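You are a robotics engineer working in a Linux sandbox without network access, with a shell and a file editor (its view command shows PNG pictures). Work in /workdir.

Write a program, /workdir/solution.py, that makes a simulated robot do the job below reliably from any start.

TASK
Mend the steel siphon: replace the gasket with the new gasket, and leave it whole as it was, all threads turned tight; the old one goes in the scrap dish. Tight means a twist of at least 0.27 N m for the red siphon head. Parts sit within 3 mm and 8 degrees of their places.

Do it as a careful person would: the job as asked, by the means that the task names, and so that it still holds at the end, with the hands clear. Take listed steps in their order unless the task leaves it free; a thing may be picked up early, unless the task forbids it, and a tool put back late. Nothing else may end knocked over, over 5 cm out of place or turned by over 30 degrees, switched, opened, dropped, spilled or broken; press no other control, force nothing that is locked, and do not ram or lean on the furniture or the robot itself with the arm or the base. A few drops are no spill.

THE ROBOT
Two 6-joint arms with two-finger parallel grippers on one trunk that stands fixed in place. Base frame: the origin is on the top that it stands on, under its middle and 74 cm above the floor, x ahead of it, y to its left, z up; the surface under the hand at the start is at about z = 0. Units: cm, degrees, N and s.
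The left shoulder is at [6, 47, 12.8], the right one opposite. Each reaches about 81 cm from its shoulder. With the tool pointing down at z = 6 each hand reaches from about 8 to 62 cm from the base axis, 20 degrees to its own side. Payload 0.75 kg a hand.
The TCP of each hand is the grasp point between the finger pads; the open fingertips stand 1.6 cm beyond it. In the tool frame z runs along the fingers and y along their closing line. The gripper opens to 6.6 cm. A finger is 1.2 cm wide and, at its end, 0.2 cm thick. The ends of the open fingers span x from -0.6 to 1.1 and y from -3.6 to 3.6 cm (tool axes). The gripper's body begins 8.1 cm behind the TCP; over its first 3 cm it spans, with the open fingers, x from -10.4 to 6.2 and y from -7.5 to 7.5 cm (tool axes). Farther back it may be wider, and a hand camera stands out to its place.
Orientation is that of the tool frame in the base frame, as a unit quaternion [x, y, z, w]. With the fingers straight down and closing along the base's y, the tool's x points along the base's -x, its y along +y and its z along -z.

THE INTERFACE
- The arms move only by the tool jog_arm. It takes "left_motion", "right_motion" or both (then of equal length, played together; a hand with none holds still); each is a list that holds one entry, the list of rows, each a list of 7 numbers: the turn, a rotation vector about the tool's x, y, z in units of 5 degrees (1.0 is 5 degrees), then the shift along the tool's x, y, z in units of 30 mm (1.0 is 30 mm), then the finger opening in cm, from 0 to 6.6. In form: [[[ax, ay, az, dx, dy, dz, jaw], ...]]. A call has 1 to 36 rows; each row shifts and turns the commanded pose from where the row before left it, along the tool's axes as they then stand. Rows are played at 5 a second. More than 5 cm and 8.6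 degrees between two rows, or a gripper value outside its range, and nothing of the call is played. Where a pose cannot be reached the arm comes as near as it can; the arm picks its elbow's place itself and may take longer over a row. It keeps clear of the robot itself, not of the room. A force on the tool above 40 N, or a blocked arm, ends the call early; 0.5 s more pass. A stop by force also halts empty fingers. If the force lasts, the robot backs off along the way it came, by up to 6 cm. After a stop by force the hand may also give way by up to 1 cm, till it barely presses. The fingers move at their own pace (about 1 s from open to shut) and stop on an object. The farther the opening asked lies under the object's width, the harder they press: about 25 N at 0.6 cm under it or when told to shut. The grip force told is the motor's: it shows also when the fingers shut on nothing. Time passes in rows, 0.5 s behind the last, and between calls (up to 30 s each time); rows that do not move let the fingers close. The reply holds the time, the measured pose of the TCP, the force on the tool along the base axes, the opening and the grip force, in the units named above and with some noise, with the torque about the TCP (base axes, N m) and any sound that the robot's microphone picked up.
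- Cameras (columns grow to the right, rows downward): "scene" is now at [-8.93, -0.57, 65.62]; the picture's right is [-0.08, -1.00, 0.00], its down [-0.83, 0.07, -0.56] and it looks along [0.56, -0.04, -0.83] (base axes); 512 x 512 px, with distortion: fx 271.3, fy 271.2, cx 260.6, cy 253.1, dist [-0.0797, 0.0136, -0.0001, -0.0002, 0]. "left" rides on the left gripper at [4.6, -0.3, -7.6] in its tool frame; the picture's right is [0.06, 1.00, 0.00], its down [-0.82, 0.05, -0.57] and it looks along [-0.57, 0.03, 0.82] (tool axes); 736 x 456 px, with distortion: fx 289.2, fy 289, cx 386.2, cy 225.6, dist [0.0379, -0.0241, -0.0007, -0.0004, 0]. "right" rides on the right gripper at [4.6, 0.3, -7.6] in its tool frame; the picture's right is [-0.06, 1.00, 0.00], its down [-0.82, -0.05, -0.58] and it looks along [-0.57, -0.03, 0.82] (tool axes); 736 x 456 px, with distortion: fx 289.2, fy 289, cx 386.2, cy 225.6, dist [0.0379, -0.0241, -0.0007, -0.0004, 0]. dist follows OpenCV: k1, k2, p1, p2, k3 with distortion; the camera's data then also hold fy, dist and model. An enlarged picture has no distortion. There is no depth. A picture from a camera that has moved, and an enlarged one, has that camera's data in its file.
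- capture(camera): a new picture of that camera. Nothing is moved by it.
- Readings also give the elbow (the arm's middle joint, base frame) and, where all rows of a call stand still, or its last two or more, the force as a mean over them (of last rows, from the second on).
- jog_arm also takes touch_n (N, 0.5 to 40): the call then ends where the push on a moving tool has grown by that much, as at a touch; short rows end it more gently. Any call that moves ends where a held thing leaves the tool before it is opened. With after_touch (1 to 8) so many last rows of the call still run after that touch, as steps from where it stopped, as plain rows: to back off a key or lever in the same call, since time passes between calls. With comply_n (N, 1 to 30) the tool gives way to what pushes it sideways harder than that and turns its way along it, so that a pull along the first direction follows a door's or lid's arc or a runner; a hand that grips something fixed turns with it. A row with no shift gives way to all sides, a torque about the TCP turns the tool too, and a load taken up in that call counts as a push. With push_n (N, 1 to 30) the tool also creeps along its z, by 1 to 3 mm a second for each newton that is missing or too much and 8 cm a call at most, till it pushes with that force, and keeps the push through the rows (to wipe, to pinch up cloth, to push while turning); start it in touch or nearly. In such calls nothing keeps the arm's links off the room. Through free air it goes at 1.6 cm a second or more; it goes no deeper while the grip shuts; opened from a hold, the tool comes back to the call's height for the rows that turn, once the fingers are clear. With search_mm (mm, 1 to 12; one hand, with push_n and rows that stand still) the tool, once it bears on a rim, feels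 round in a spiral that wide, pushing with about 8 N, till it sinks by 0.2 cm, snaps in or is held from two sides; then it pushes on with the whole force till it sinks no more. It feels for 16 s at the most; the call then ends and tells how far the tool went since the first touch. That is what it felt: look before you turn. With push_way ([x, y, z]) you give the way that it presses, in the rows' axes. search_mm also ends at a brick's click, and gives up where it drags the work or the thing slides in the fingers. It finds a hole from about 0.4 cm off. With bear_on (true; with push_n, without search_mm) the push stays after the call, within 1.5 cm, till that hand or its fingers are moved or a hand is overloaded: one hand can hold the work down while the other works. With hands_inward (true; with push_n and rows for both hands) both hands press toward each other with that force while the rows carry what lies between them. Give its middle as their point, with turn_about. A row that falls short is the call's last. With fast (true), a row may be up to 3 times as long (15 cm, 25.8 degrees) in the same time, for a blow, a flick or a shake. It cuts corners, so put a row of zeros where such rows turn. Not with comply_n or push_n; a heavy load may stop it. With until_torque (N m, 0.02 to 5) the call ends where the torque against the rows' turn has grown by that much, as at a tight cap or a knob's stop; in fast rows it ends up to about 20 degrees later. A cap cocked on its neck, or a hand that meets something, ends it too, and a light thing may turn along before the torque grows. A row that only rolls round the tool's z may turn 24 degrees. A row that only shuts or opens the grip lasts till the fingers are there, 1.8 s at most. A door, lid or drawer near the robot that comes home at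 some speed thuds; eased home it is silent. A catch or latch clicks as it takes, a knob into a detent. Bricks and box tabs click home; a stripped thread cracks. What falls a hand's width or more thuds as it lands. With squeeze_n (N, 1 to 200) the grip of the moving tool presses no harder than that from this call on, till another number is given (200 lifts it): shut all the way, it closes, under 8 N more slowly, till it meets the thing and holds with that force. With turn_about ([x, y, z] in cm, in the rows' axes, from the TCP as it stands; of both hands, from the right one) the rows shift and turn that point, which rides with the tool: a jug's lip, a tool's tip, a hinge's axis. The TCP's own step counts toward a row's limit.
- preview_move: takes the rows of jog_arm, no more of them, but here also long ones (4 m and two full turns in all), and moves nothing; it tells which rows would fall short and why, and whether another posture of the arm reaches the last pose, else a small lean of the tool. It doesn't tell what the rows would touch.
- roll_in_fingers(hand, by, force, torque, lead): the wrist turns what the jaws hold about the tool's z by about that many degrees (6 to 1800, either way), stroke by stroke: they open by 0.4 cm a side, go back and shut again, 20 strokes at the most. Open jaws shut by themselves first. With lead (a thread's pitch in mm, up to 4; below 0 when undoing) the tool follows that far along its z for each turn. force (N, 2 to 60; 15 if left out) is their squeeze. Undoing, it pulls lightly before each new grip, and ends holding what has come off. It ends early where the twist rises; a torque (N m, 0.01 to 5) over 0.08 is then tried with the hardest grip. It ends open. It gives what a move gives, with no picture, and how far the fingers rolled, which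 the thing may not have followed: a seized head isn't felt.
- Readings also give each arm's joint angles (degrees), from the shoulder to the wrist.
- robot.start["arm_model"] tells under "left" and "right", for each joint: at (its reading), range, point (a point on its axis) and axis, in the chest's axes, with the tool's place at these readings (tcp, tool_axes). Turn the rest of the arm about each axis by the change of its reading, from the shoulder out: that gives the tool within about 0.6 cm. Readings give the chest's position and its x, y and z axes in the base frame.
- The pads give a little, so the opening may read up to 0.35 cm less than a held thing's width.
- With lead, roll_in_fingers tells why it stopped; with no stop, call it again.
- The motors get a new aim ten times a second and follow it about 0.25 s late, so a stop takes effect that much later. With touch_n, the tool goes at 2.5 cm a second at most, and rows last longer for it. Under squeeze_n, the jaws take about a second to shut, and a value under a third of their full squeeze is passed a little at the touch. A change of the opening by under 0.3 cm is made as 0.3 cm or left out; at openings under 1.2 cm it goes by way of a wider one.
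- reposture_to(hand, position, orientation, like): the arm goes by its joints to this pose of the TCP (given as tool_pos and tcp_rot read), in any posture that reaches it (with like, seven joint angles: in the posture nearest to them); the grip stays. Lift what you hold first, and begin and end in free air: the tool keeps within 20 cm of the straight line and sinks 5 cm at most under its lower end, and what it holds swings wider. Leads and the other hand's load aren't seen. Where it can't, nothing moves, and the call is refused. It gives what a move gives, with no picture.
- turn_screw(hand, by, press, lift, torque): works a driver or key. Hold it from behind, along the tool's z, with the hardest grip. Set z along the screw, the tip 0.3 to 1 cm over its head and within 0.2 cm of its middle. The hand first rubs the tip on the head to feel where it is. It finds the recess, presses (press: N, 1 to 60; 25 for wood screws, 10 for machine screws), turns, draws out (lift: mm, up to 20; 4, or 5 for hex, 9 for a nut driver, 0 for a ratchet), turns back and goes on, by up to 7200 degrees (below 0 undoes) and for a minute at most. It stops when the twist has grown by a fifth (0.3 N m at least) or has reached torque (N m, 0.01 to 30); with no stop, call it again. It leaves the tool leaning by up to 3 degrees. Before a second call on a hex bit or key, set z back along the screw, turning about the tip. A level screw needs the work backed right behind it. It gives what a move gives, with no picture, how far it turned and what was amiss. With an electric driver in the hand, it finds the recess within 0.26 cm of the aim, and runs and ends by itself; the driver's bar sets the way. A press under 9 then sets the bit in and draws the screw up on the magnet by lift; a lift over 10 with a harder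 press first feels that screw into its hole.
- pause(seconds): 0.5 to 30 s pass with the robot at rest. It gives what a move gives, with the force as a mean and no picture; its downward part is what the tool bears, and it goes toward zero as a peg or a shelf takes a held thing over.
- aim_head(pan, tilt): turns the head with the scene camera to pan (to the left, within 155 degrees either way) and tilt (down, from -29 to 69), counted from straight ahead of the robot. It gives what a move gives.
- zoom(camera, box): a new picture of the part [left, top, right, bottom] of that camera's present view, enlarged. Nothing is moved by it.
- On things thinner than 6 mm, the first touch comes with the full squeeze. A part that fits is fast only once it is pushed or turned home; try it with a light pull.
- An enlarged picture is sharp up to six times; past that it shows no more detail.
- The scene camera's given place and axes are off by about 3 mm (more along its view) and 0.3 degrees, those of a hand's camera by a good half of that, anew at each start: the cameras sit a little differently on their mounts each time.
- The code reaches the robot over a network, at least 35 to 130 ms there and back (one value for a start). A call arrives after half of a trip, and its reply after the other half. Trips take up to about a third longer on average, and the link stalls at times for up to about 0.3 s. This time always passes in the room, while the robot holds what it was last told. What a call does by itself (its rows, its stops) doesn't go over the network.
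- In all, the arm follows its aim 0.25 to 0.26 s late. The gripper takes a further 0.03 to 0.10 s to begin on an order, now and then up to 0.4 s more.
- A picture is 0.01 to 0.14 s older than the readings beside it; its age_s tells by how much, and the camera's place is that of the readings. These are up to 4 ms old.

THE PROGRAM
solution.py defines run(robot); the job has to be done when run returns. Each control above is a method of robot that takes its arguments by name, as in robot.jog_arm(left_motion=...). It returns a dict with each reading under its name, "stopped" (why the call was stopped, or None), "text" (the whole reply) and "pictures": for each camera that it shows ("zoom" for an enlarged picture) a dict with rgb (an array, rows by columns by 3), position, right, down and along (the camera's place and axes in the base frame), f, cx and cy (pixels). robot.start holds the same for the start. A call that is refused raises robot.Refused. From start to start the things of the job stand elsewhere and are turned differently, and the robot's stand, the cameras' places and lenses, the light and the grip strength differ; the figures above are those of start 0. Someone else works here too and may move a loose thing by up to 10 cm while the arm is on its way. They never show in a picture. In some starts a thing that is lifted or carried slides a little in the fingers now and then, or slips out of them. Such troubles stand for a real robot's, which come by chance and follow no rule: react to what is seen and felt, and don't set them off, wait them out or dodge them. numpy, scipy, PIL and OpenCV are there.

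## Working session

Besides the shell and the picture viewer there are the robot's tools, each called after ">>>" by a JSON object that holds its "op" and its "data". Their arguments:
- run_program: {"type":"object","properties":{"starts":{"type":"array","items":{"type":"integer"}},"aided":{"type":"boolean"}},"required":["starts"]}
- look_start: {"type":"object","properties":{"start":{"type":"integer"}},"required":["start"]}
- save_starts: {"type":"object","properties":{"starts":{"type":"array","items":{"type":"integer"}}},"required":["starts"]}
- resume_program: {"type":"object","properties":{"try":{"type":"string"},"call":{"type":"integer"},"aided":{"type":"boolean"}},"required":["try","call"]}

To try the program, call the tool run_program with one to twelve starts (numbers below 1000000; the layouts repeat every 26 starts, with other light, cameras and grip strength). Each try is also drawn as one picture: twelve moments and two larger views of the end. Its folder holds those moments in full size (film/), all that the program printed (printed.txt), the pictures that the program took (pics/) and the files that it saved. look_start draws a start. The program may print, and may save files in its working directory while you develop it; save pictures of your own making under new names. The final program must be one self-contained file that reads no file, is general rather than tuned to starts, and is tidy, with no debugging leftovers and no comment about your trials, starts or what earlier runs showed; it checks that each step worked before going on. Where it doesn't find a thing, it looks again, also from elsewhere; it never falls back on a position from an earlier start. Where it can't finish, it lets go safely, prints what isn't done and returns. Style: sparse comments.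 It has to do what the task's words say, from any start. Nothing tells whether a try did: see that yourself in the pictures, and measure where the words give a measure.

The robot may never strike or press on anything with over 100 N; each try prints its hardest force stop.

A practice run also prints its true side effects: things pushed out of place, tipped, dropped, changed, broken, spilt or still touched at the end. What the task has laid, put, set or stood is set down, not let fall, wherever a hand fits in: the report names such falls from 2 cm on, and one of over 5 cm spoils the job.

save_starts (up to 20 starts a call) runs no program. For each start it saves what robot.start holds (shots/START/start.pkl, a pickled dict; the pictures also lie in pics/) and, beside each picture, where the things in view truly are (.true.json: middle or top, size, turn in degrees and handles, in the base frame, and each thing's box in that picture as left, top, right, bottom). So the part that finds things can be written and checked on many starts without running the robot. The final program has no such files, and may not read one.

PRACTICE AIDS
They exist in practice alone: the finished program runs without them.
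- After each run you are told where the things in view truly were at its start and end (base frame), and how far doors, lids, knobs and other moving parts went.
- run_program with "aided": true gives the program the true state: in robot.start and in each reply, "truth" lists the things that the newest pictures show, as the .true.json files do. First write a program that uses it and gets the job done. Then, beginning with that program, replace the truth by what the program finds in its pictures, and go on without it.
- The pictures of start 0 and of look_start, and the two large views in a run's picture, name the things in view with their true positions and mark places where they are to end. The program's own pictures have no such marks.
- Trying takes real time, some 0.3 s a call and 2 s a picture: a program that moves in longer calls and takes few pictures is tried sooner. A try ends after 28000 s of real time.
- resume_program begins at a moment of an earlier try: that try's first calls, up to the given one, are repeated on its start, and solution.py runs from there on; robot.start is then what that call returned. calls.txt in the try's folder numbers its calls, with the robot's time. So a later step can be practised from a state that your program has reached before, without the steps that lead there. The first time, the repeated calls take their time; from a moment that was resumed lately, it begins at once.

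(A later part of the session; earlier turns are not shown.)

View /workdir/runs/035_start55/film.png

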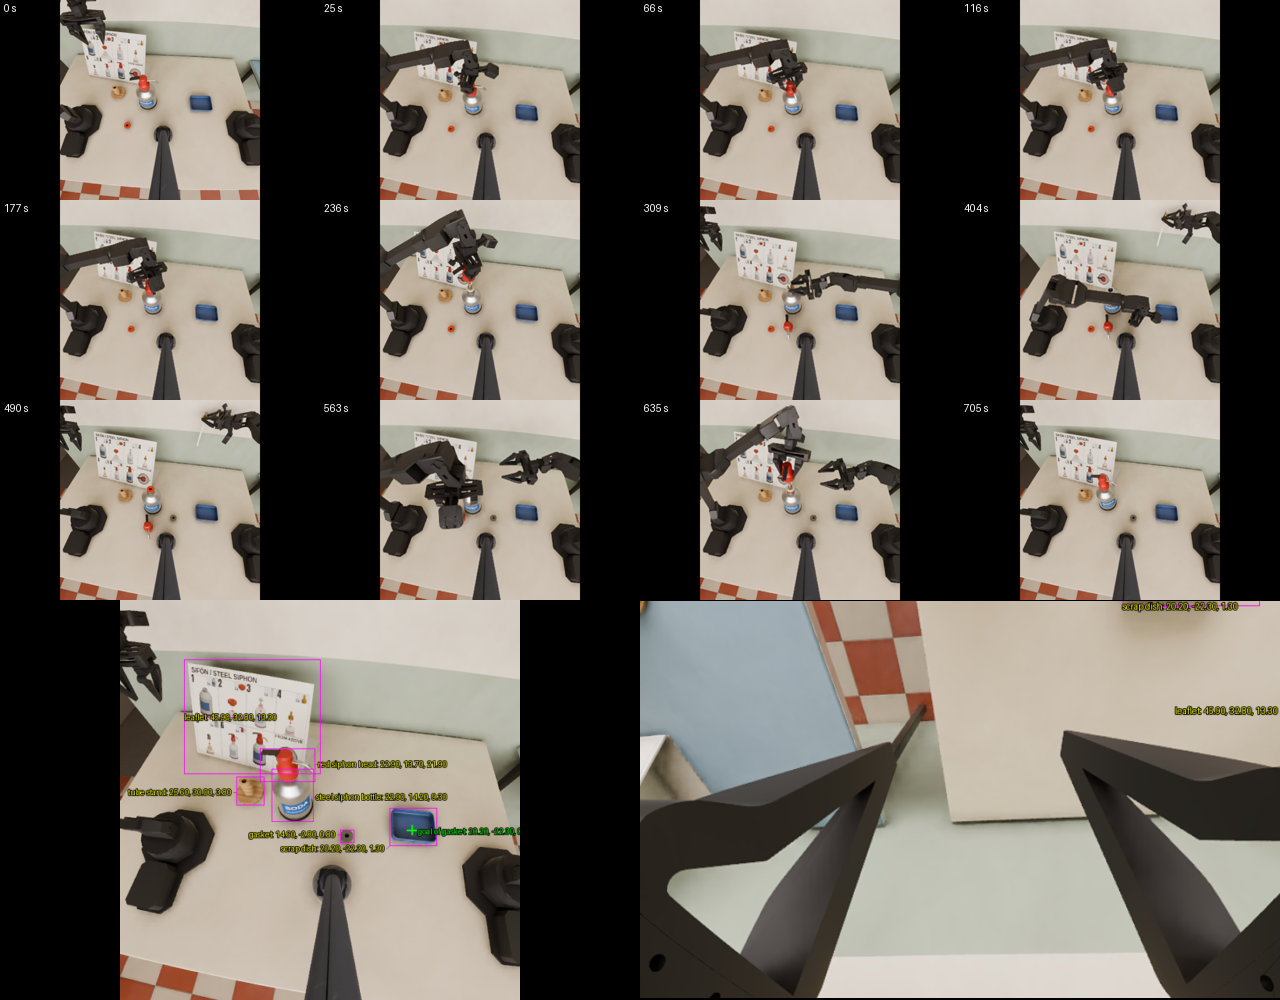

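```bash
cd /workdir && wc -l src/*.py && cat src/e_job.py
```

```text
  394 src/a_arm.py
  352 src/b_vis.py
   87 src/c_shapes.py
  285 src/d_world.py
  555 src/e_job.py
 1673 total


PINCH = np.array([0.33, 0, 1.3])  # the place on the pads that takes a gasket's flange
CONE, SKIRT = 5.0, 2.8  # heights of the grips on the head, for turning and for carrying
FIRM, TIGHT = 0.3, 0.5  # N m beyond the drag of the free thread; a weak grip slips between the two
ON_THREAD = (0, 0, 0.1, 0, 0, 10)
IN_NECK = (0.03, 0.03, 0.1, 0, 0, 0)
GASKET_IN_HAND = (0.25, 0.05, 0.25, 3, 5, 0)
TUBE_IN_HAND = (0.2, 0.05, 0.2, 0, 4, 2)
HEAD_IN_HAND = (0.2, 0.05, 0.3, 1, 3, 4)
ALL_ROUND = np.outer(sorted(range(-168, 181, 12), key=abs), np.eye(6)[5])
SLID = np.outer([0, 0.4, 0.8, -0.4, 1.3, -0.8], np.eye(6)[2])
SLID_OR_TURNED = np.vstack([SLID, ALL_ROUND[1:7]])
NARROW = 5.2  # an opening for a gasket in a tight place


class Job(World):
    def __init__(self, robot):
        super().__init__(robot)
        self.undone, self.off_centre, self.drag, self.retightened = 0.0, 0.0, [], False
        self.label = self.first_label = None
        self.mark = self.first_mark = None  # how the tight head is turned against the bottle's label

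    def steps(self):
        return [('finding the parts', self.survey), ('taking the head off', self.take_head_off),
                ('lifting the dip tube out', self.lift_tube), ('taking the old gasket out', self.take_old_gasket),
                ('fitting the new gasket', self.fit_new_gasket), ('putting the dip tube back', self.return_tube),
                ('putting the head on', self.put_head_on), ('tightening the head', self.tighten),
                ('putting the old gasket in the dish', self.scrap_old_gasket)]

    def survey(self):
        for arm in self.arms:
            arm.reposture(arm.q)
            arm.calibrate_camera()
        for arm in self.arms:
            self.rest(arm)
        self.link.call('aim_head', pan=8, tilt=60)
        self.head.put(self.bottle, UP * HEAD_TIGHT)
        view = self.overview()
        for thing in (self.bottle, self.head, self.dish, self.stand, self.new):
            if not self.spot(thing, view) and thing is not self.stand:
                self.find(thing)
        self.map_table(view)

    # Taking and setting down

    def grasp_pose(self, thing, R):
        if thing is self.head:
            return thing.at + UP * SKIRT, R
        return thing.at + UP * ((1.3 if thing.on else 1.05) + 0.4 * norm(R[:2, 2])) - R @ PINCH, R

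    def plan_grasp(self, arm, thing, ignored=()):
        """The best posture for a grasp, from ever wider choices."""
        if thing is self.head:
            # Only one way round lets the wrist set the head on the bottle as it stood.
            side = 180 * (abs(wrap(self.first_mark + self.label - arm.azimuth(self.bottle.p))) > 90)
            across, tilts = thing.yaw + side + np.array([0, -12, 12, -24, 24]), range(-20, 21, 5)
            choices = [(across[:1], [0], 0.8), (across, [0], 0.8), (across, tilts, 0.25), (across + 180, tilts, 0.25)]
        elif thing.on:
            choices = [(range(0, 360, 15), [0], 0.8), (range(0, 360, 5), [0], 0.25)]
        else:
            choices = [(range(0, 360, 15), range(-30, 31, 15), 0.8), (range(0, 360, 5), range(-35, 36, 5), 0.25)]
        for azimuths, tilts, least in choices:
            poses = [self.grasp_pose(thing, tool_axes(azimuth, 90 - tilt)) for azimuth in azimuths for tilt in tilts]
            with suppress(Miss):
                return self.plan(arm, poses, (thing, *ignored), self.opening(thing), least=least)
        raise Miss(f'the {arm.side} hand cannot get at the {thing.name}')

    def opening(self, thing):
        return OPEN if thing is self.head or thing.on else NARROW

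    def grasp(self, arm, thing, ignored=()):
        """Comes down on a thing, measuring it twice on the way, and shuts the fingers on it."""
        big = thing is self.head
        q = self.plan_grasp(arm, thing, ignored)
        R, planned = arm.chain.pose(q)[1], thing.at
        arm.grip(self.opening(thing))
        self.travel(arm, arm.backed(q, 10 if big else 6))
        for distance, reach in ((8 if big else 2.5, 3), (0, 1)):
            arm.settle(0.1)
            yaw = thing.yaw
            if big:
                self.gauge([arm.look()], {thing: thing.play(LOOSE)}, reach, 0.7, ALL_ROUND)
            else:
                self.gauge([arm.look()], {thing: IN_NECK if thing.on else thing.play(LOOSE)}, reach, 0.45)
            if norm(thing.at - planned) > 2.5 or abs(wrap(thing.yaw - yaw)) > 20:
                raise Miss(f'the {thing.name} has been moved')
            p, R = self.grasp_pose(thing, turn(UP * (thing.yaw - yaw)) @ R)
            arm.line(p - distance * R[:, 2], R, speed=5)
        arm.settle()
        self.shut(arm, thing, 200 if big else 18)
        arm.hold(thing)
        if not big:
            thing.squash = np.diag([1, arm.gap / 3.7, 1])

    @staticmethod
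    def shut(arm, thing, squeeze=200):
        arm.grip(0, squeeze)
        if not -0.6 < arm.gap - thing.width < 0.3:
            gap = arm.gap
            arm.release()
            arm.back(3)
            raise Miss(f'the fingers shut to {gap:.1f} cm, not on the {thing.name}')

    def locate(self, thing):
        if thing.p is None or thing not in self.look_round():
            self.find(thing)

    def retrieve(self, thing, height):
        """Looks for a thing that has slipped: first at its place on the bottle, then on the table."""
        if thing.p is None:
            self.rest(self.right if thing is self.tube else self.left)
            self.look_round()
            thing.put(self.bottle, UP * height)
            if not self.spot(thing, self.overview(self.bottle.p + UP * 12, 14)):
                thing.on = thing.p = None
                if thing is self.tube:
                    raise Miss('the dip tube is neither in the hand nor in the bottle')
                self.find(thing)

    def pick(self, arm, thing):
        if arm.held is not thing:
            self.locate(thing)
            self.grasp(arm, thing)
            arm.back(6)

    def plan_carry(self, arm, place, yaws=range(0, 360, 15), **options):
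        return self.plan(arm, [arm.carrying(place, yaw) for yaw in yaws], **options)

    @staticmethod
    def yaw_at(arm, q):
        """How the held thing is turned at the true joint angles q."""
        return heading(arm.chain.pose(q)[1] @ arm.held.R[:, 0])

    def set_down(self, arm, place, q):
        thing, yaw = arm.held, self.yaw_at(arm, q)
        self.travel(arm, arm.backed(q, 6))
        arm.settle(0.1)
        spread, guesses = (HEAD_IN_HAND, SLID_OR_TURNED) if thing is self.head else (GASKET_IN_HAND, SLID)
        view = arm.look()
        self.gauge([view, self.overview(place)], {thing: spread}, 1, 0.5, guesses)
        if self.over_dish(place):
            self.gauge([view], {self.dish: self.dish.play(LOOSE)}, 1.5, 0.45)
            if norm((self.dish.p - place) * FLAT) > 2:
                raise Miss('the dish has been moved')
        arm.line(*arm.carrying(place + UP * 1.2, yaw), speed=5)
        if not arm.lower(place[2]):
            raise Miss(f'the {thing.name} met nothing to stand on')
        thing.put(None, thing.at * FLAT + UP * place[2], thing.yaw)
        arm.release()
        arm.back(8)

    def park(self, arm, takers):
        """Sets the held thing down where the takers can get it again."""
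        thing = arm.held
        self.look_round()
        for least in (1.5, 0.8):
            for place in self.free_places(arm, takers, 13 if thing is self.head else 9):
                standing = copy(thing)
                standing.put(None, place)
                try:
                    q = self.plan_carry(arm, place, least=least)
                    for taker in set(takers) - {arm}:
                        self.plan(taker, [self.grasp_pose(standing, tool_axes(azimuth)) for azimuth in range(0, 360, 15)])
                except Miss:
                    continue
                return self.set_down(arm, place, q)
        raise Miss(f'there is no free place for the {thing.name}')

    # The thread

    def gauge_head(self, way):
        """Measures from above how far the head is undone; gives the hand's heading that leaves most to turn that way."""
        arm, head = self.left, self.head
        head.p = UP * np.clip(HEAD_TIGHT + PITCH * self.undone / 360, HEAD_TIGHT, HEAD_LOOSE)
        azimuth = arm.azimuth(head.at)
        for reach in (4, 1.5) if arm.doubt()[0] > 0.2 * MISREADING[0] else (1.5,):
            facing = azimuth + way * (wrap(way * (head.yaw - azimuth) + 35, 180) - 35)
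            p = head.at + UP * 11.5
            self.travel(arm, self.plan(arm, [(p, arm.leaned(p, tool_axes(facing)))]))
            arm.settle(0.1)
            self.gauge([arm.look()], {head: ON_THREAD}, reach, 0.7, ALL_ROUND)
        self.label = self.label_heading()
        if self.mark is None:
            self.align_scene()
            self.first_label = self.label
            self.mark = self.first_mark = head.yaw - self.label
        self.undone += wrap(head.yaw - self.label - self.mark - self.undone)
        return facing + wrap(head.yaw - facing, 180)

    def seize_head(self, way, height):
        """Grips the head across its lever for turning it that way (1 undoes); gives how far the wrist can then turn."""
        arm, head = self.left, self.head
        facing = self.gauge_head(way)
        R = tool_axes(facing)
        for above in (8.5, height):
            p = head.at + UP * above + R[:, 0] * self.off_centre * (way > 0)
            arm.line(p, arm.leaned(p, R), speed=6)
        arm.settle()
        self.shut(arm, head)
        return 100 - way * wrap(facing - arm.azimuth(head.at))

    def turn_head(self, degrees):
        self.left.roll(degrees)
        self.head.R = turn(UP * degrees) @ self.head.R
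        self.undone += degrees

    def leave_head(self):
        self.left.press(0)
        self.left.release()
        self.left.back(6.5)

    def take_head_off(self):
        """The bottle stands loose, so the hand presses it on the table whenever it turns the head."""
        arm, head = self.left, self.head
        self.look_round()
        self.retrieve(head, HEAD_LOOSE)
        if head.on is self.bottle:
            for _ in range(12):
                if self.undone > THREAD + 5:
                    break
                stroke = min(self.seize_head(1, CONE), THREAD + 15 - self.undone)
                p, R = arm.frame()
                arm.press(20 if self.undone < 40 else 14)
                self.turn_head(stroke)
                if stroke > 150:
                    # An off-centre grip rocks the bottle; it shows in how far half a turn pushes the hand aside.
                    self.off_centre = np.clip(self.off_centre + 0.35 * (arm.at - p) @ R[:, 0], -0.6, 0.6)
                self.leave_head()
            self.seize_head(1, SKIRT)
            start = arm.at[2]
            arm.step(UP * 0.3, speed=2)
            self.turn_head(15)
            arm.step(UP * 0.9, speed=2, rest=2)
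            free = arm.at[2] > start + 0.6
            if free:
                arm.step(UP * 1.5, speed=2)
            if not free or self.bottle_lifted():
                arm.step(UP * (start - arm.goal[0][2]), speed=2)
                self.leave_head()
                self.undone -= 360
                raise Miss('the head is still on its thread')
            head.p = head.p + UP * (arm.at[2] - start)
            arm.hold(head)
            if self.tube.p is None:
                self.tube.put(self.bottle, UP * FLANGE)
                self.old.put(self.bottle, UP * SEAT)
            arm.back(7, speed=4)
        if arm.held:
            self.park(arm, [arm])
        self.rest(arm)
        self.locate(head)

    def put_head_on(self):
        """The thread takes where the head is set down, so it is set down turned as it stood when tight."""
        arm, head = self.left, self.head
        self.retrieve(head, HEAD_LOOSE)
        if head.on is self.bottle:
            self.mark, self.undone = head.yaw - self.label_heading(), THREAD
            return
        self.locate(self.bottle)
        self.watch()
        self.label = self.label_heading()
        self.pick(arm, head)
        self.watch()
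        hover = self.bottle.p + UP * (FLANGE + 5.2)
        ways = {'ignored': (self.bottle, self.tube, self.new), 'gap': arm.gap, 'watched': hover - 2 * UP}
        try:
            q = self.plan_carry(arm, hover, [self.first_mark + self.label], **ways)
        except Miss:
            q = self.plan_carry(arm, hover, **ways)
        yaw = self.yaw_at(arm, q)
        self.travel(arm, arm.raised(q, FLANGE + 9))
        for height in (FLANGE + 5.2, FLANGE + 2.0, FLANGE + 1.3):
            arm.settle()
            views = [arm.look(), self.closeup(self.right, hover - 2 * UP, 7), self.overview(hover - 2 * UP, 9)]
            self.gauge(views, {head: HEAD_IN_HAND, self.tube: IN_NECK}, 1.2, 0.55, SLID_OR_TURNED)
            arm.line(*arm.carrying(self.bottle.p + UP * height, yaw), speed=3)
        arm.settle()
        arm.line(*arm.carrying(self.bottle.p + UP * HEAD_LOOSE, yaw), speed=2, rest=2)
        if arm.lag() < 1.2:
            arm.press(9)
        if arm.lag() > 0.6:
            arm.press(0)
            arm.back(7, speed=4)
            raise Miss('the head did not go over the dip tube')
        stroke = 100 + (arm.aim + arm.offsets)[5]
        poses = [arm.carrying(self.bottle.p + UP * HEAD_LOOSE, yaw - stroke * k / 3) for k in (1, 2, 3)]
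        self.mark, self.undone, arm.held = yaw - self.label, THREAD - stroke, None
        head.put(self.bottle, UP * HEAD_LOOSE, yaw - stroke)
        for pose in poses:
            arm.line(*pose)
        self.leave_head()

    def tighten(self):
        arm = self.left
        self.rest(self.right)
        self.look_round()
        for _ in range(12):
            stroke = self.seize_head(-1, CONE)
            arm.press(20 if self.undone < stroke + 40 else 14)
            twist, firm = 0.0, 0
            while stroke > 1 and firm < 4:
                degrees = min(stroke, 4 if twist > 0.12 else np.clip(self.undone - 35, 6, 65))
                self.turn_head(-degrees)
                stroke -= degrees
                if self.undone > 60 or not self.drag:
                    self.drag.append(arm.twist())
                twist = arm.twist() - np.median(self.drag)
                firm += 4 if twist > TIGHT else twist > FIRM
            self.leave_head()
            if firm >= 4:
                break
        else:
            raise Miss('the head did not come tight')
        self.gauge_head(-1)
        if self.undone > 100:
            self.take_head_off()
            self.put_head_on()
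            raise Miss('the head jammed on its thread and was put on anew')
        if self.undone > 5 and not self.retightened:
            self.retightened = True
            raise Miss('the head is short of its tight place')
        drift = wrap(self.label - self.first_label)
        if drift > 18:
            # With its weight eased, the bottle turns back with its tight head.
            stroke = self.seize_head(-1, CONE)
            arm.press(-3)
            self.turn_head(-min(drift, stroke))
            self.leave_head()
            self.gauge_head(-1)
        self.rest(arm)

    # The dip tube, with its valve and spring

    def closeup(self, arm, point, radius):
        return arm.look(arm.camera.carried(*arm.frame()).box(point, radius))

    def level_pose(self, short, height):
        """The right hand level, pointing at the bottle's axis from that far off."""
        R = tool_axes(self.right.azimuth(self.bottle.p) + 25, 15, 180)
        return self.bottle.p + UP * height - short * R[:, 2], R

    def go_level(self, p, R):
        q = self.right.chain.posture(p, R, LEVEL_WRIST)
        if q is None:
            raise Miss('the right hand cannot reach the bottle')
        self.go(self.right, q)

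    def watch(self):
        self.go_level(*self.level_pose(15, 23.5))

    def lift_tube(self):
        arm, tube = self.right, self.tube
        self.retrieve(tube, FLANGE)
        if arm.held is not tube:
            self.look_round()
            arm.grip(OPEN)
            self.go_level(*self.level_pose(9, FLANGE + 1))
            for short, reach in ((4, 4), (0.5, 1)):
                arm.settle(0.1)
                self.gauge([arm.look()], {tube: IN_NECK}, reach)
                arm.line(*self.level_pose(short, FLANGE + 0.75), speed=4)
            arm.settle()
            self.shut(arm, tube)
            arm.hold(tube)
            arm.step(UP * 1.5, speed=3)
        arm.step(UP * (FLANGE + 17.5 - tube.at[2]), speed=5)
        self.gauge([arm.look(), self.overview(self.bottle.p + UP * 25)], {tube: TUBE_IN_HAND, self.old: IN_NECK}, least=0.4)
        arm.swing(arm.aim - 40 * np.eye(6)[0], speed=15)

    def return_tube(self):
        arm, tube = self.right, self.tube
        self.rest(self.left)
        self.retrieve(tube, FLANGE)
        if tube.on is self.bottle:
            return
        self.look_round()
        R = self.level_pose(0, 0)[1]
        yaw = heading(R @ tube.R[:, 0])
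        top = self.bottle.p + UP * (FLANGE + 15)
        q = arm.chain.posture(*arm.carrying(top + UP * 2.5, yaw), LEVEL_WRIST)
        if q is None:
            raise Miss('the right hand cannot reach the bottle')
        arm.swing(q - arm.offsets, speed=15)
        gasket = {thing: IN_NECK for thing in (self.old, self.new) if thing.on is self.bottle}
        for attempt in range(5):
            arm.settle()
            views = [arm.look(), self.overview(self.bottle.p + UP * 26, 12)]
            self.gauge(views, {tube: TUBE_IN_HAND, **gasket}, 1.0 if attempt == 0 else 0, 0.45)
            p, R = tube.frame()
            if attempt and norm((p - 15 * R[:, 2] - self.bottle.p) * FLAT) < 0.1:
                break
            arm.line(*arm.carrying(self.bottle.p + UP * (FLANGE + 15.5), yaw), speed=3)
        arm.line(*arm.carrying(self.bottle.p + UP * (FLANGE + 14.5), yaw), speed=2, rest=1)
        for radius in (0.35, 0.6, 0.9):
            if arm.lag() > 0.1:
                arm.stir(radius)
        for depth in (1.1, 2.5):
            arm.line(*arm.carrying(self.bottle.p + UP * (FLANGE + 15 - depth), yaw), speed=2, rest=1)
            if arm.lag() > 0.4:
                arm.step(UP * (depth + 2), speed=3)
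                raise Miss('the dip tube missed the hole')
        arm.line(*arm.carrying(self.bottle.p + UP * (FLANGE + 1), yaw), speed=4)
        arm.lower(FLANGE)
        tube.put(self.bottle, UP * FLANGE)
        arm.release()
        arm.back(6)
        self.gauge([arm.look()], {tube: (0.05, 0.05, 0.4, 0, 0, 0)})

    # The gaskets

    def take_old_gasket(self):
        arm, old = self.left, self.old
        self.retrieve(old, SEAT)
        if old.on is self.bottle:
            self.look_round()
            self.grasp(arm, old, [self.bottle])
            start, pull = arm.at[2], 2.0
            for _ in range(24):
                # The gasket is worked out with a pull that stays under the bottle's weight.
                arm.press(-pull)
                arm.wiggle(16)
                rise = arm.at[2] - start
                if rise > 0.85:
                    arm.step(UP * 2, speed=3)
                    break
                pull += np.clip(0.7 * (arm.told('ft_force')[2] + 4.5), -4, 2) + 2 * (rise > 0.5)
            arm.press(0)
            if rise <= 0.85 or self.bottle_lifted():
                arm.step(UP * (start + 0.3 - arm.goal[0][2]), speed=2)
                old.put(self.bottle, UP * SEAT)
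                arm.release()
                raise Miss('the old gasket did not come out')
            arm.back(4)
        if arm.held:
            self.park(arm, self.arms)

    def fit_new_gasket(self):
        arm, new = self.left, self.new
        self.retrieve(new, SEAT + 0.3)
        if new.on is not self.bottle:
            self.pick(arm, new)
            rim = self.bottle.p + UP * RIM
            q = self.plan_carry(arm, rim + UP, gap=arm.gap, watched=rim)
            yaw = self.yaw_at(arm, q)
            aside = -2.5 * unit((arm.chain.pose(q)[1] @ arm.camera.p + 0.01 * arm.chain.pose(q)[1][:, 0]) * FLAT)
            self.travel(arm, arm.chain.solve(*arm.carrying(rim + 2.5 * UP + aside, yaw), q))
            for reach, height in ((2.5, 0.7), (0, 0.3)):
                arm.settle()
                views = [arm.look(), self.overview(rim - 7 * UP, 13)]
                self.gauge(views, {new: GASKET_IN_HAND, self.bottle: self.bottle.play(STEADY)}, reach, 0.45)
                arm.line(*arm.carrying(self.bottle.p + UP * (RIM + height), yaw), speed=3)
            arm.settle()
            arm.line(*arm.carrying(self.bottle.p + UP * (SEAT - 0.1), yaw), speed=1.5)
            arm.wiggle(8)
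            new.put(self.bottle, UP * (SEAT + 0.2))
            arm.release()
            arm.back(4)
        self.seat(new)

    def seat(self, gasket):
        """Presses a gasket home with the fingertips."""
        arm = self.left
        R = arm.chain.pose(self.plan_grasp(arm, gasket, [self.bottle]))[1]
        top = lambda height: self.bottle.p + UP * (FLANGE + height) - R @ [0.3, 0, 1.67]
        self.travel(arm, arm.chain.posture(top(3), R))
        arm.settle(0.1)
        self.gauge([arm.look()], {gasket: (0.1, 0.1, 0.3, 3, 3, 0)})
        arm.grip(2.2)
        arm.line(top(0.9), R, speed=4)
        arm.settle()
        arm.line(top(0), R, speed=2)
        for newtons in range(10, 27, 4):
            arm.press(newtons)
            if norm(arm.told('ft_force')) > 29:
                break
        arm.press(0)
        arm.back(3)
        arm.grip(OPEN)
        gasket.put(self.bottle, UP * SEAT)
        self.gauge([arm.look(), self.overview(self.bottle.p + UP * 11, 13)], {gasket: (0.03, 0.03, 0.3, 2, 2, 0)})
        if gasket.p[2] > SEAT + 0.3:
            raise Miss('the new gasket is not home')

    def scrap_old_gasket(self):
        arm, old = self.right, self.old
        self.locate(self.dish)
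        if arm.held is not old:
            self.pass_over(old)
        self.pick(arm, old)
        place = self.dish.p + UP * DISH_FLOOR
        self.set_down(arm, place, self.plan_carry(arm, place))
        self.rest(arm)
        if all(norm((patch - place) * FLAT) > 2.5 for patch in self.overview(place, 10).blobs(*old.patch)):
            raise Miss('the old gasket is not in the dish')

    def pass_over(self, thing):
        """Has the left hand bring a thing nearer if the right hand cannot get at it."""
        if not self.left.held:
            self.locate(thing)
            with suppress(Miss):
                self.plan_grasp(self.right, thing)
                return
        self.pick(self.left, thing)
        self.park(self.left, self.arms)
        self.rest(self.left)

    # Trouble

    def recover(self):
        """Frees the hands of whatever they were working on, and brings them into open air."""
        for arm in self.arms:
            with suppress(Miss):
                if arm.load.any():
                    arm.press(0)
                if not arm.held and arm.gap < OPEN - 0.3:
                    arm.release()
                    arm.back(4)
                arm.line(*arm.chain.pose(arm.raised(arm.aim + arm.offsets, TRAVEL_HEIGHT)), speed=6)
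                arm.reposture(arm.q)
            arm.gauged_at = None
        for arm in self.arms:
            with suppress(Miss):
                if not arm.held:
                    self.rest(arm)

    def give_up(self):
        """Puts down what the hands still hold."""
        for arm in self.arms * 3:
            if arm.held:
                with suppress(Miss):
                    if arm.held is self.tube:
                        self.return_tube()
                    else:
                        self.park(arm, [arm])
                self.recover()


def run(robot):
    job = Job(robot)
    steps = job.steps()
    for done, (name, step) in enumerate(steps):
        for _ in range(6):
            try:
                step()
                break
            except Miss as miss:
                print(f'While {name}: {miss}.')
                job.recover()
        else:
            job.give_up()
            print('Not done:', ', '.join(name for name, _ in steps[done:]) + '.')
            return
    print('The gasket is replaced, the head is tight and the old gasket is in the dish.')
```

```bash
cd /workdir && cat src/a_arm.py && cat mk.sh
```

```text
"""Replaces the gasket of a soda siphon.

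The left hand unscrews the head and changes the gaskets while the right hand holds the dip tube with its valve and
spring. The motors' readings are some degrees off, so every grasp and fit is measured in pictures first.
"""
from contextlib import suppress
from copy import copy

import cv2
import numpy as np
from scipy.spatial import ConvexHull, KDTree
from scipy.spatial.transform import Rotation

UP = np.array([0.0, 0.0, 1.0])
FLAT = np.array([1.0, 1.0, 0.0])
EYE = np.eye(3)
OPEN = 6.6
STIFFNESS = np.array([0.75, 3.5, 3.0, 0.7, 0.65, 0.4])  # N m per degree of each joint
MISREADING = np.array([0.6, 0.7, 0.8, 2.0, 2.0, 3.0])  # degrees that each joint's reading may be off


class Miss(Exception):
    """A step did not work."""


def norm(v):
    return float(np.linalg.norm(v))


def unit(v):
    return np.asarray(v, float) / norm(v)


def wrap(angle, period=360):
    return (angle + period / 2) % period - period / 2


def turn(degrees):
    return cv2.Rodrigues(np.radians(np.asarray(degrees, float)))[0]


def turn_of(R):
    return np.degrees(Rotation.from_matrix(R).as_rotvec())


def heading(v):
    return float(np.degrees(np.arctan2(v[1], v[0])))


def toward(azimuth):
    return turn(UP * azimuth)[:, 0]


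def tool_axes(azimuth, pitch=90, roll=0):
    """Fingers toward `azimuth` and `pitch` below level; with no roll the camera is underneath or behind."""
    return turn(UP * azimuth) @ turn([0, 90 + pitch, 0]) @ turn(UP * roll)


class Chain:
    """The kinematics of an arm's six joints."""

    def __init__(self, model, chest):
        self.live = [i for i, axis in enumerate(model['axis']) if norm(axis) > 0.5]
        self.home, self.limits, points, axes = (np.array(model[k], float)[self.live] for k in ('at', 'range', 'point', 'axis'))
        self.points = points + chest
        self.axes = axes / np.linalg.norm(axes, axis=1, keepdims=True)
        self.tcp = np.array(model['tcp'], float) + chest
        self.R = Rotation.from_matrix(np.array(model['tool_axes'], float).T).as_matrix()
        self.shoulder = self.points[1]
        self.upper, self.fore = norm(self.points[2] - self.points[1]), norm(self.points[4] - self.points[2])
        self.hand = norm(self.tcp - self.points[4])

    def links(self, q):
        """The tool's pose, and a point and the direction of each joint's axis."""
        R, t, points, axes = EYE, np.zeros(3), [], []
        for point, axis, angle in zip(self.points, self.axes, q - self.home):
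            points.append(R @ point + t)
            axes.append(R @ axis)
            R = R @ turn(axis * angle)
            t = points[-1] - R @ point
        return R @ self.tcp + t, R @ self.R, np.array(points), np.array(axes)

    def pose(self, q):
        return self.links(q)[:2]

    def solve(self, p, R, q):
        q = np.array(q, float)
        for _ in range(60):
            at, axes_now, points, axes = self.links(q)
            error = np.r_[p - at, 20 * np.radians(turn_of(R @ axes_now.T))]
            if norm(error) < 0.005:
                break
            J = np.vstack([np.cross(axes, at - points).T, 20 * axes.T])
            step = np.degrees(np.linalg.solve(J.T @ J + 0.5 * np.eye(6), J.T @ error))
            q = np.clip(q + step * min(1.0, 20 / max(np.abs(step).max(), 1e-9)), *self.limits.T)
        return q

    def posture(self, p, R, wrist=(0, 70)):
        """Joint angles for a pose, with the forearm's roll and the wrist's bend near `wrist`; None if out of reach."""
        q = np.array([heading(p - self.shoulder) * np.sign(self.axes[0, 2]), 0, 100, *wrist, 0])
        _, axes_now, _, axes = self.links(q)
        q[5] = np.clip(heading(axes_now.T @ R[:, 0]) * np.sign(axes[5] @ axes_now[:, 2]), -170, 170)
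        q = self.solve(p, R, q)
        at, axes_now = self.pose(q)
        room = min((q - self.limits[:, 0]).min(), (self.limits[:, 1] - q).min())
        return q if norm(at - p) + norm(turn_of(R @ axes_now.T)) < 0.2 and room > 5 else None


class Link:
    """Calls the robot and keeps its newest readings."""

    def __init__(self, robot):
        self.robot, self.state = robot, dict(robot.start)
        self.arms = [Arm(self, side) for side in ('left', 'right')]

    def call(self, control, **arguments):
        try:
            reply = getattr(self.robot, control)(**arguments)
        except self.robot.Refused as refusal:
            raise Miss(f'{control} was refused: {refusal}') from refusal
        self.state.update(reply)
        for arm in self.arms:
            if f'{arm.side}_tool_pos' in reply:
                arm.read()
        return reply

    def picture(self, camera, box=None):
        if box is None:
            return View(self.call('capture', camera=camera)['pictures'][camera])
        return View(self.call('zoom', camera=camera, box=box)['pictures']['zoom'])


class Arm:
    """Moves one arm in true poses, making up for reading errors, sag and joint friction."""

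    def __init__(self, link, side):
        self.link, self.side = link, side
        self.chain = Chain(link.state['arm_model'][side], np.array(link.state['chest position'], float))
        self.offsets, self.load, self.way, self.trim = np.zeros((4, 6))
        self.jaw = OPEN
        self.held, self.gauged_at = None, None
        self.read()
        self.command, self.aim = self.reading(), self.q
        self.mount = self.camera = View(link.state['pictures'][side]).seen_from(*self.command)

    def told(self, name):
        return np.array(self.link.state[f'{self.side}_{name}'], float)

    def reading(self):
        return self.told('tool_pos'), Rotation.from_quat(self.told('tcp_rot')).as_matrix()

    def read(self):
        self.q = self.chain.solve(*self.reading(), self.told('joint angles')[self.chain.live])

    @property
    def gap(self):
        return float(self.told('finger_gap'))

    @property
    def at(self):
        return self.pose(self.q)[0]

    @property
    def goal(self):
        return self.pose(self.aim)

    def pose(self, q):
        return self.chain.pose(q + self.offsets)

    def frame(self, changes=()):
        return self.pose(self.q + (changes[self] if self in changes else 0))

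    def adopt(self, change):
        self.offsets, self.gauged_at = self.offsets + change, self.q

    def doubt(self):
        """How far the offsets may be off; that grows with the way from where they were last measured."""
        if self.gauged_at is None:
            return MISREADING
        return MISREADING * min(0.15 + np.abs(self.q - self.gauged_at)[:5].max() / 100, 0.6)

    def bodies(self, q, gap):
        """The gripper and the links as they stand at the true joint angles q."""
        p, R, points, _ = self.chain.links(q)
        hand = fingers(gap, FINGER_BULK) + [(block, np.zeros(3), EYE) for block in GRIPPER]
        links = []
        for start, end in ((points[1], points[2]), (points[2], points[4])):
            along, across = unit(end - start), unit(np.cross(end - start, UP + 1e-6))
            links.append((LINK, start, np.column_stack([across, np.cross(along, across), along])))
        return [(shape, p + R @ place, R @ axes) for shape, place, axes in hand] + links[::-1]

    def azimuth(self, p):
        return heading(p - self.chain.shoulder)

    def leaned(self, p, R):
        """R, leaning outward just enough for the arm to reach p."""
        chain = self.chain
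        axis = unit(np.cross(p - chain.shoulder, UP))
        for angle in np.arange(0, 45, 0.5):
            tilted = turn(axis * angle) @ R
            if norm(p - chain.hand * tilted[:, 2] - chain.shoulder) < chain.upper + chain.fore - 1.2:
                break
        return tilted

    def raised(self, q, height):
        """The true joint angles that hold the tool at least that high over where q has it."""
        p, R = self.chain.pose(q)
        p = p + UP * max(height - p[2], 0)
        return self.chain.solve(p, self.leaned(p, R), q)

    def backed(self, q, distance):
        p, R = self.chain.pose(q)
        p = p - distance * R[:, 2]
        return self.chain.solve(p, self.leaned(p, R), q)

    def carrying(self, p, yaw):
        """The tool's pose that has the held thing upright at p, or as nearly upright as the arm's reach allows."""
        R = turn(UP * yaw) @ self.held.R.T
        R = self.leaned(p - R @ self.held.p, R)
        return p - R @ self.held.p, R

    def lead(self, q):
        """How far the command has to lie beyond q."""
        p, _, points, axes = self.chain.links(q)
        sag = np.zeros(6)
        sag[1:3] = 0.0205 * np.cross(0.75 * points[4] + 0.25 * p - points[1:3], UP) @ axes[1]
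        sag[3:5] = 0.011 * axes[3:5] @ np.cross(p - points[4], UP)
        friction = np.array([0.2, 0.15 + 0.5 * abs(sag[1]), 0.4, 0.2, 0.07, 0.12])
        return sag + friction * self.way + self.trim + self.load

    def play(self, poses, **options):
        rows = []
        for p, R in poses:
            p0, R0 = self.command
            w = turn_of(R0.T @ R)
            n = int(max(norm(p - p0) / 4.5, norm(w) / 8.2)) + 1
            for k in range(n):
                shift = (p - p0) @ R0 @ turn(w * k / n)
                rows.append([*map(float, w / n / 5), *map(float, shift / n / 3), float(self.jaw)])
            self.command = p, R
        for k in range(0, len(rows), 36):
            reply = self.link.call('jog_arm', **{f'{self.side}_motion': [rows[k:k + 36]]}, **options)
            trouble = reply['stopped'] or ('out of reach' in reply['text'] and 'it could not reach its aim')
            if trouble:
                self.aim, self.command = self.q, self.reading()
                self.load[:] = 0
            if self.held and self.gap < self.held.width - 1.2:
                lost, self.held = self.held, None
                lost.on = lost.p = None
                raise Miss(f'the {lost.name} slipped out of the {self.side} hand')
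            if trouble:
                raise Miss(f'the {self.side} arm stopped: {trouble}')

    def follow(self, path, start=None):
        last, poses = self.aim if start is None else start, []
        for q in path:
            self.way = np.clip(self.way + (q - last) / 0.06, -1, 1)
            poses.append(self.chain.pose(q + self.lead(q)))
            last = q
        self.aim = last
        self.play(poses)

    @staticmethod
    def eased(seconds):
        u = np.linspace(0, 1, int(seconds * 6.25) + 2)[1:]
        return u - 0.25 * np.sin(2 * np.pi * u) / (2 * np.pi)

    def line(self, p, R=None, speed=10.0, rest=0):
        p0, R0 = self.goal
        w = np.zeros(3) if R is None else turn_of(R @ R0.T)
        q, path = self.aim + self.offsets, []
        for s in self.eased(max(norm(p - p0) / speed, norm(w) / 35)):
            q = self.chain.solve(p0 + s * (p - p0), turn(s * w) @ R0, q)
            path.append(q - self.offsets)
        self.follow(path + path[-1:] * rest)

    def back(self, distance, speed=8.0):
        self.line(*self.chain.pose(self.backed(self.aim + self.offsets, distance)), speed=speed)

    def step(self, shift, speed=10.0, rest=0):
        self.line(self.goal[0] + shift, speed=speed, rest=rest)

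    def swing(self, q, speed=35.0):
        """Goes by the joints to the readings q."""
        self.follow([self.aim + s * (q - self.aim) for s in self.eased(np.abs(q - self.aim).max() / speed)])

    def rolled(self, degrees):
        """The aim with the last joint turned, anticlockwise as seen from behind the tool."""
        _, R, _, axes = self.chain.links(self.aim)
        return self.aim - np.eye(6)[5] * degrees * np.sign(axes[5] @ R[:, 2])

    def roll(self, degrees):
        self.swing(self.rolled(degrees), speed=48)

    def wiggle(self, degrees):
        self.follow([self.rolled(degrees * share) for share in (0.5, 1, 1, 0.5, 0, -0.5, -1, -1, -0.5, 0)])

    def stir(self, radius):
        """Goes round in a level spiral, out to that radius and back."""
        (p, R), u = self.goal, np.linspace(0, 1, 33)[1:]
        places = [p + radius * np.sin(np.pi * s) * toward(1080 * s) for s in u]
        self.follow([self.chain.solve(place, R, self.aim + self.offsets) - self.offsets for place in places])

    def twist(self):
        """The torque that resists a clockwise roll."""
        return -float(self.told('moment') @ self.reading()[1][:, 2])

    def settle(self, tolerance=0.05):
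        p, R = self.goal
        for corrections in range(4):
            q = self.q
            at, axes = self.pose(q)
            if norm(p - at) > (1.2 if corrections else 2.5):
                self.aim = q
                self.back(4)
                raise Miss(f'the {self.side} hand is held up')
            if norm(p - at) < tolerance and norm(turn_of(R @ axes.T)) < 8 * tolerance:
                break
            error = self.aim - q
            short = (np.abs(self.way) > 0.9) & (error * self.way > 0)
            self.trim = np.clip(0.9 * self.trim + 0.3 * error * short, -1, 1)
            self.follow([self.aim], start=q)

    def reposture(self, q):
        """Goes to the readings q in one move of the robot's own, which also sets its commanded pose anew."""
        self.way, self.trim, self.load = np.zeros((3, 6))
        p, R = self.chain.pose(q + self.lead(q))
        like = np.zeros(7)
        like[self.chain.live] = q
        self.link.call('reposture_to', hand=self.side, position=p.tolist(),
                       orientation=Rotation.from_matrix(R).as_quat().tolist(), like=like.tolist())
        self.command, self.aim = (p, R), q
        if np.abs(self.q - q).max() > 15:
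            self.aim = self.q
            raise Miss(f'the {self.side} arm did not reach its posture')

    def grip(self, jaw, squeeze=200):
        self.jaw = jaw
        self.play([self.command] * 2, squeeze_n=squeeze)

    def hold(self, thing):
        """Notes that a thing is now between the fingers, which have centred it."""
        (p, R), (origin, axes) = thing.frame(), self.frame()
        if thing.round:
            R = turn(UP * (heading(axes[:, 1]) - 90))
        thing.on, thing.p, thing.R = self, (p - origin) @ axes * [1, 0, 1], axes.T @ R
        self.held = thing

    def release(self, jaw=OPEN):
        self.held = None
        self.grip(jaw)

    def press(self, newtons):
        """Leans on the joints so that the tool pushes down with that force where it stands."""
        p, _, points, axes = self.chain.links(self.aim)
        self.load = np.cross(axes, p - points) @ (-UP * newtons) / 100 / STIFFNESS
        self.follow([self.aim] * 2)

    def lag(self):
        return self.at[2] - self.goal[0][2]

    def lower(self, height):
        """Sinks in small steps until the held thing stands, as it should at about that height; tells whether it does."""
        least = self.lag()
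        for _ in range(20):
            self.step(-0.2 * UP, speed=2)
            least, above = min(least, self.lag()), self.held.at[2] - height
            if self.lag() > least + (0.35 if above < 0.4 else 0.7):
                self.follow([self.q], start=self.q)
                return True
            if above < -1.5:
                break
        return False

    def look(self, box=None):
        """A picture of the hand's camera, placed in the tool's frame."""
        taken = self.link.picture(self.side, box)
        R = taken.R.T @ self.mount.R
        self.q = self.chain.solve(taken.p - R @ self.mount.p, R, self.q)
        view = taken.moved(self.camera.p, self.camera.R)
        view.arm, view.q, view.cover = self, self.q, (copy(view), fingers(self.gap, FINGER_BULK))
        return view

    def placed(self, view, change=0.0):
        return view.carried(*self.pose(view.q + change))

    def calibrate_camera(self):
        """Finds how the camera sits on its mount from where it sees the fingertips."""
        view = self.link.picture(self.side).moved(self.mount.p, self.mount.R)
        tips = fingers(self.gap, FINGER_TIP) + fingers(self.gap, FINGER_ROOT)
        x, agreeing, wanted = fit(lambda x: [(view.shifted(x), tips)], [0.2] * 6, (24, 12, 6, 3))
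        if agreeing.sum() < 0.6 * wanted.sum():
            raise Miss(f'the {self.side} camera does not show its fingertips clearly')
        self.camera = view.shifted(x)
cd /workdir; cat src/[a-z]_*.py > solution.py
if [ "$1" = final ]; then python3 -m py_compile solution.py && echo built final; exit; fi
cat dev/debug.py dev/record.py >> solution.py
if [ -n "$1" ]; then echo "RESUME=('$1',$2)" >> solution.py; else echo "RESUME=None" >> solution.py; fi
cat dev/harness.py >> solution.py; python3 -m py_compile solution.py && echo built
```

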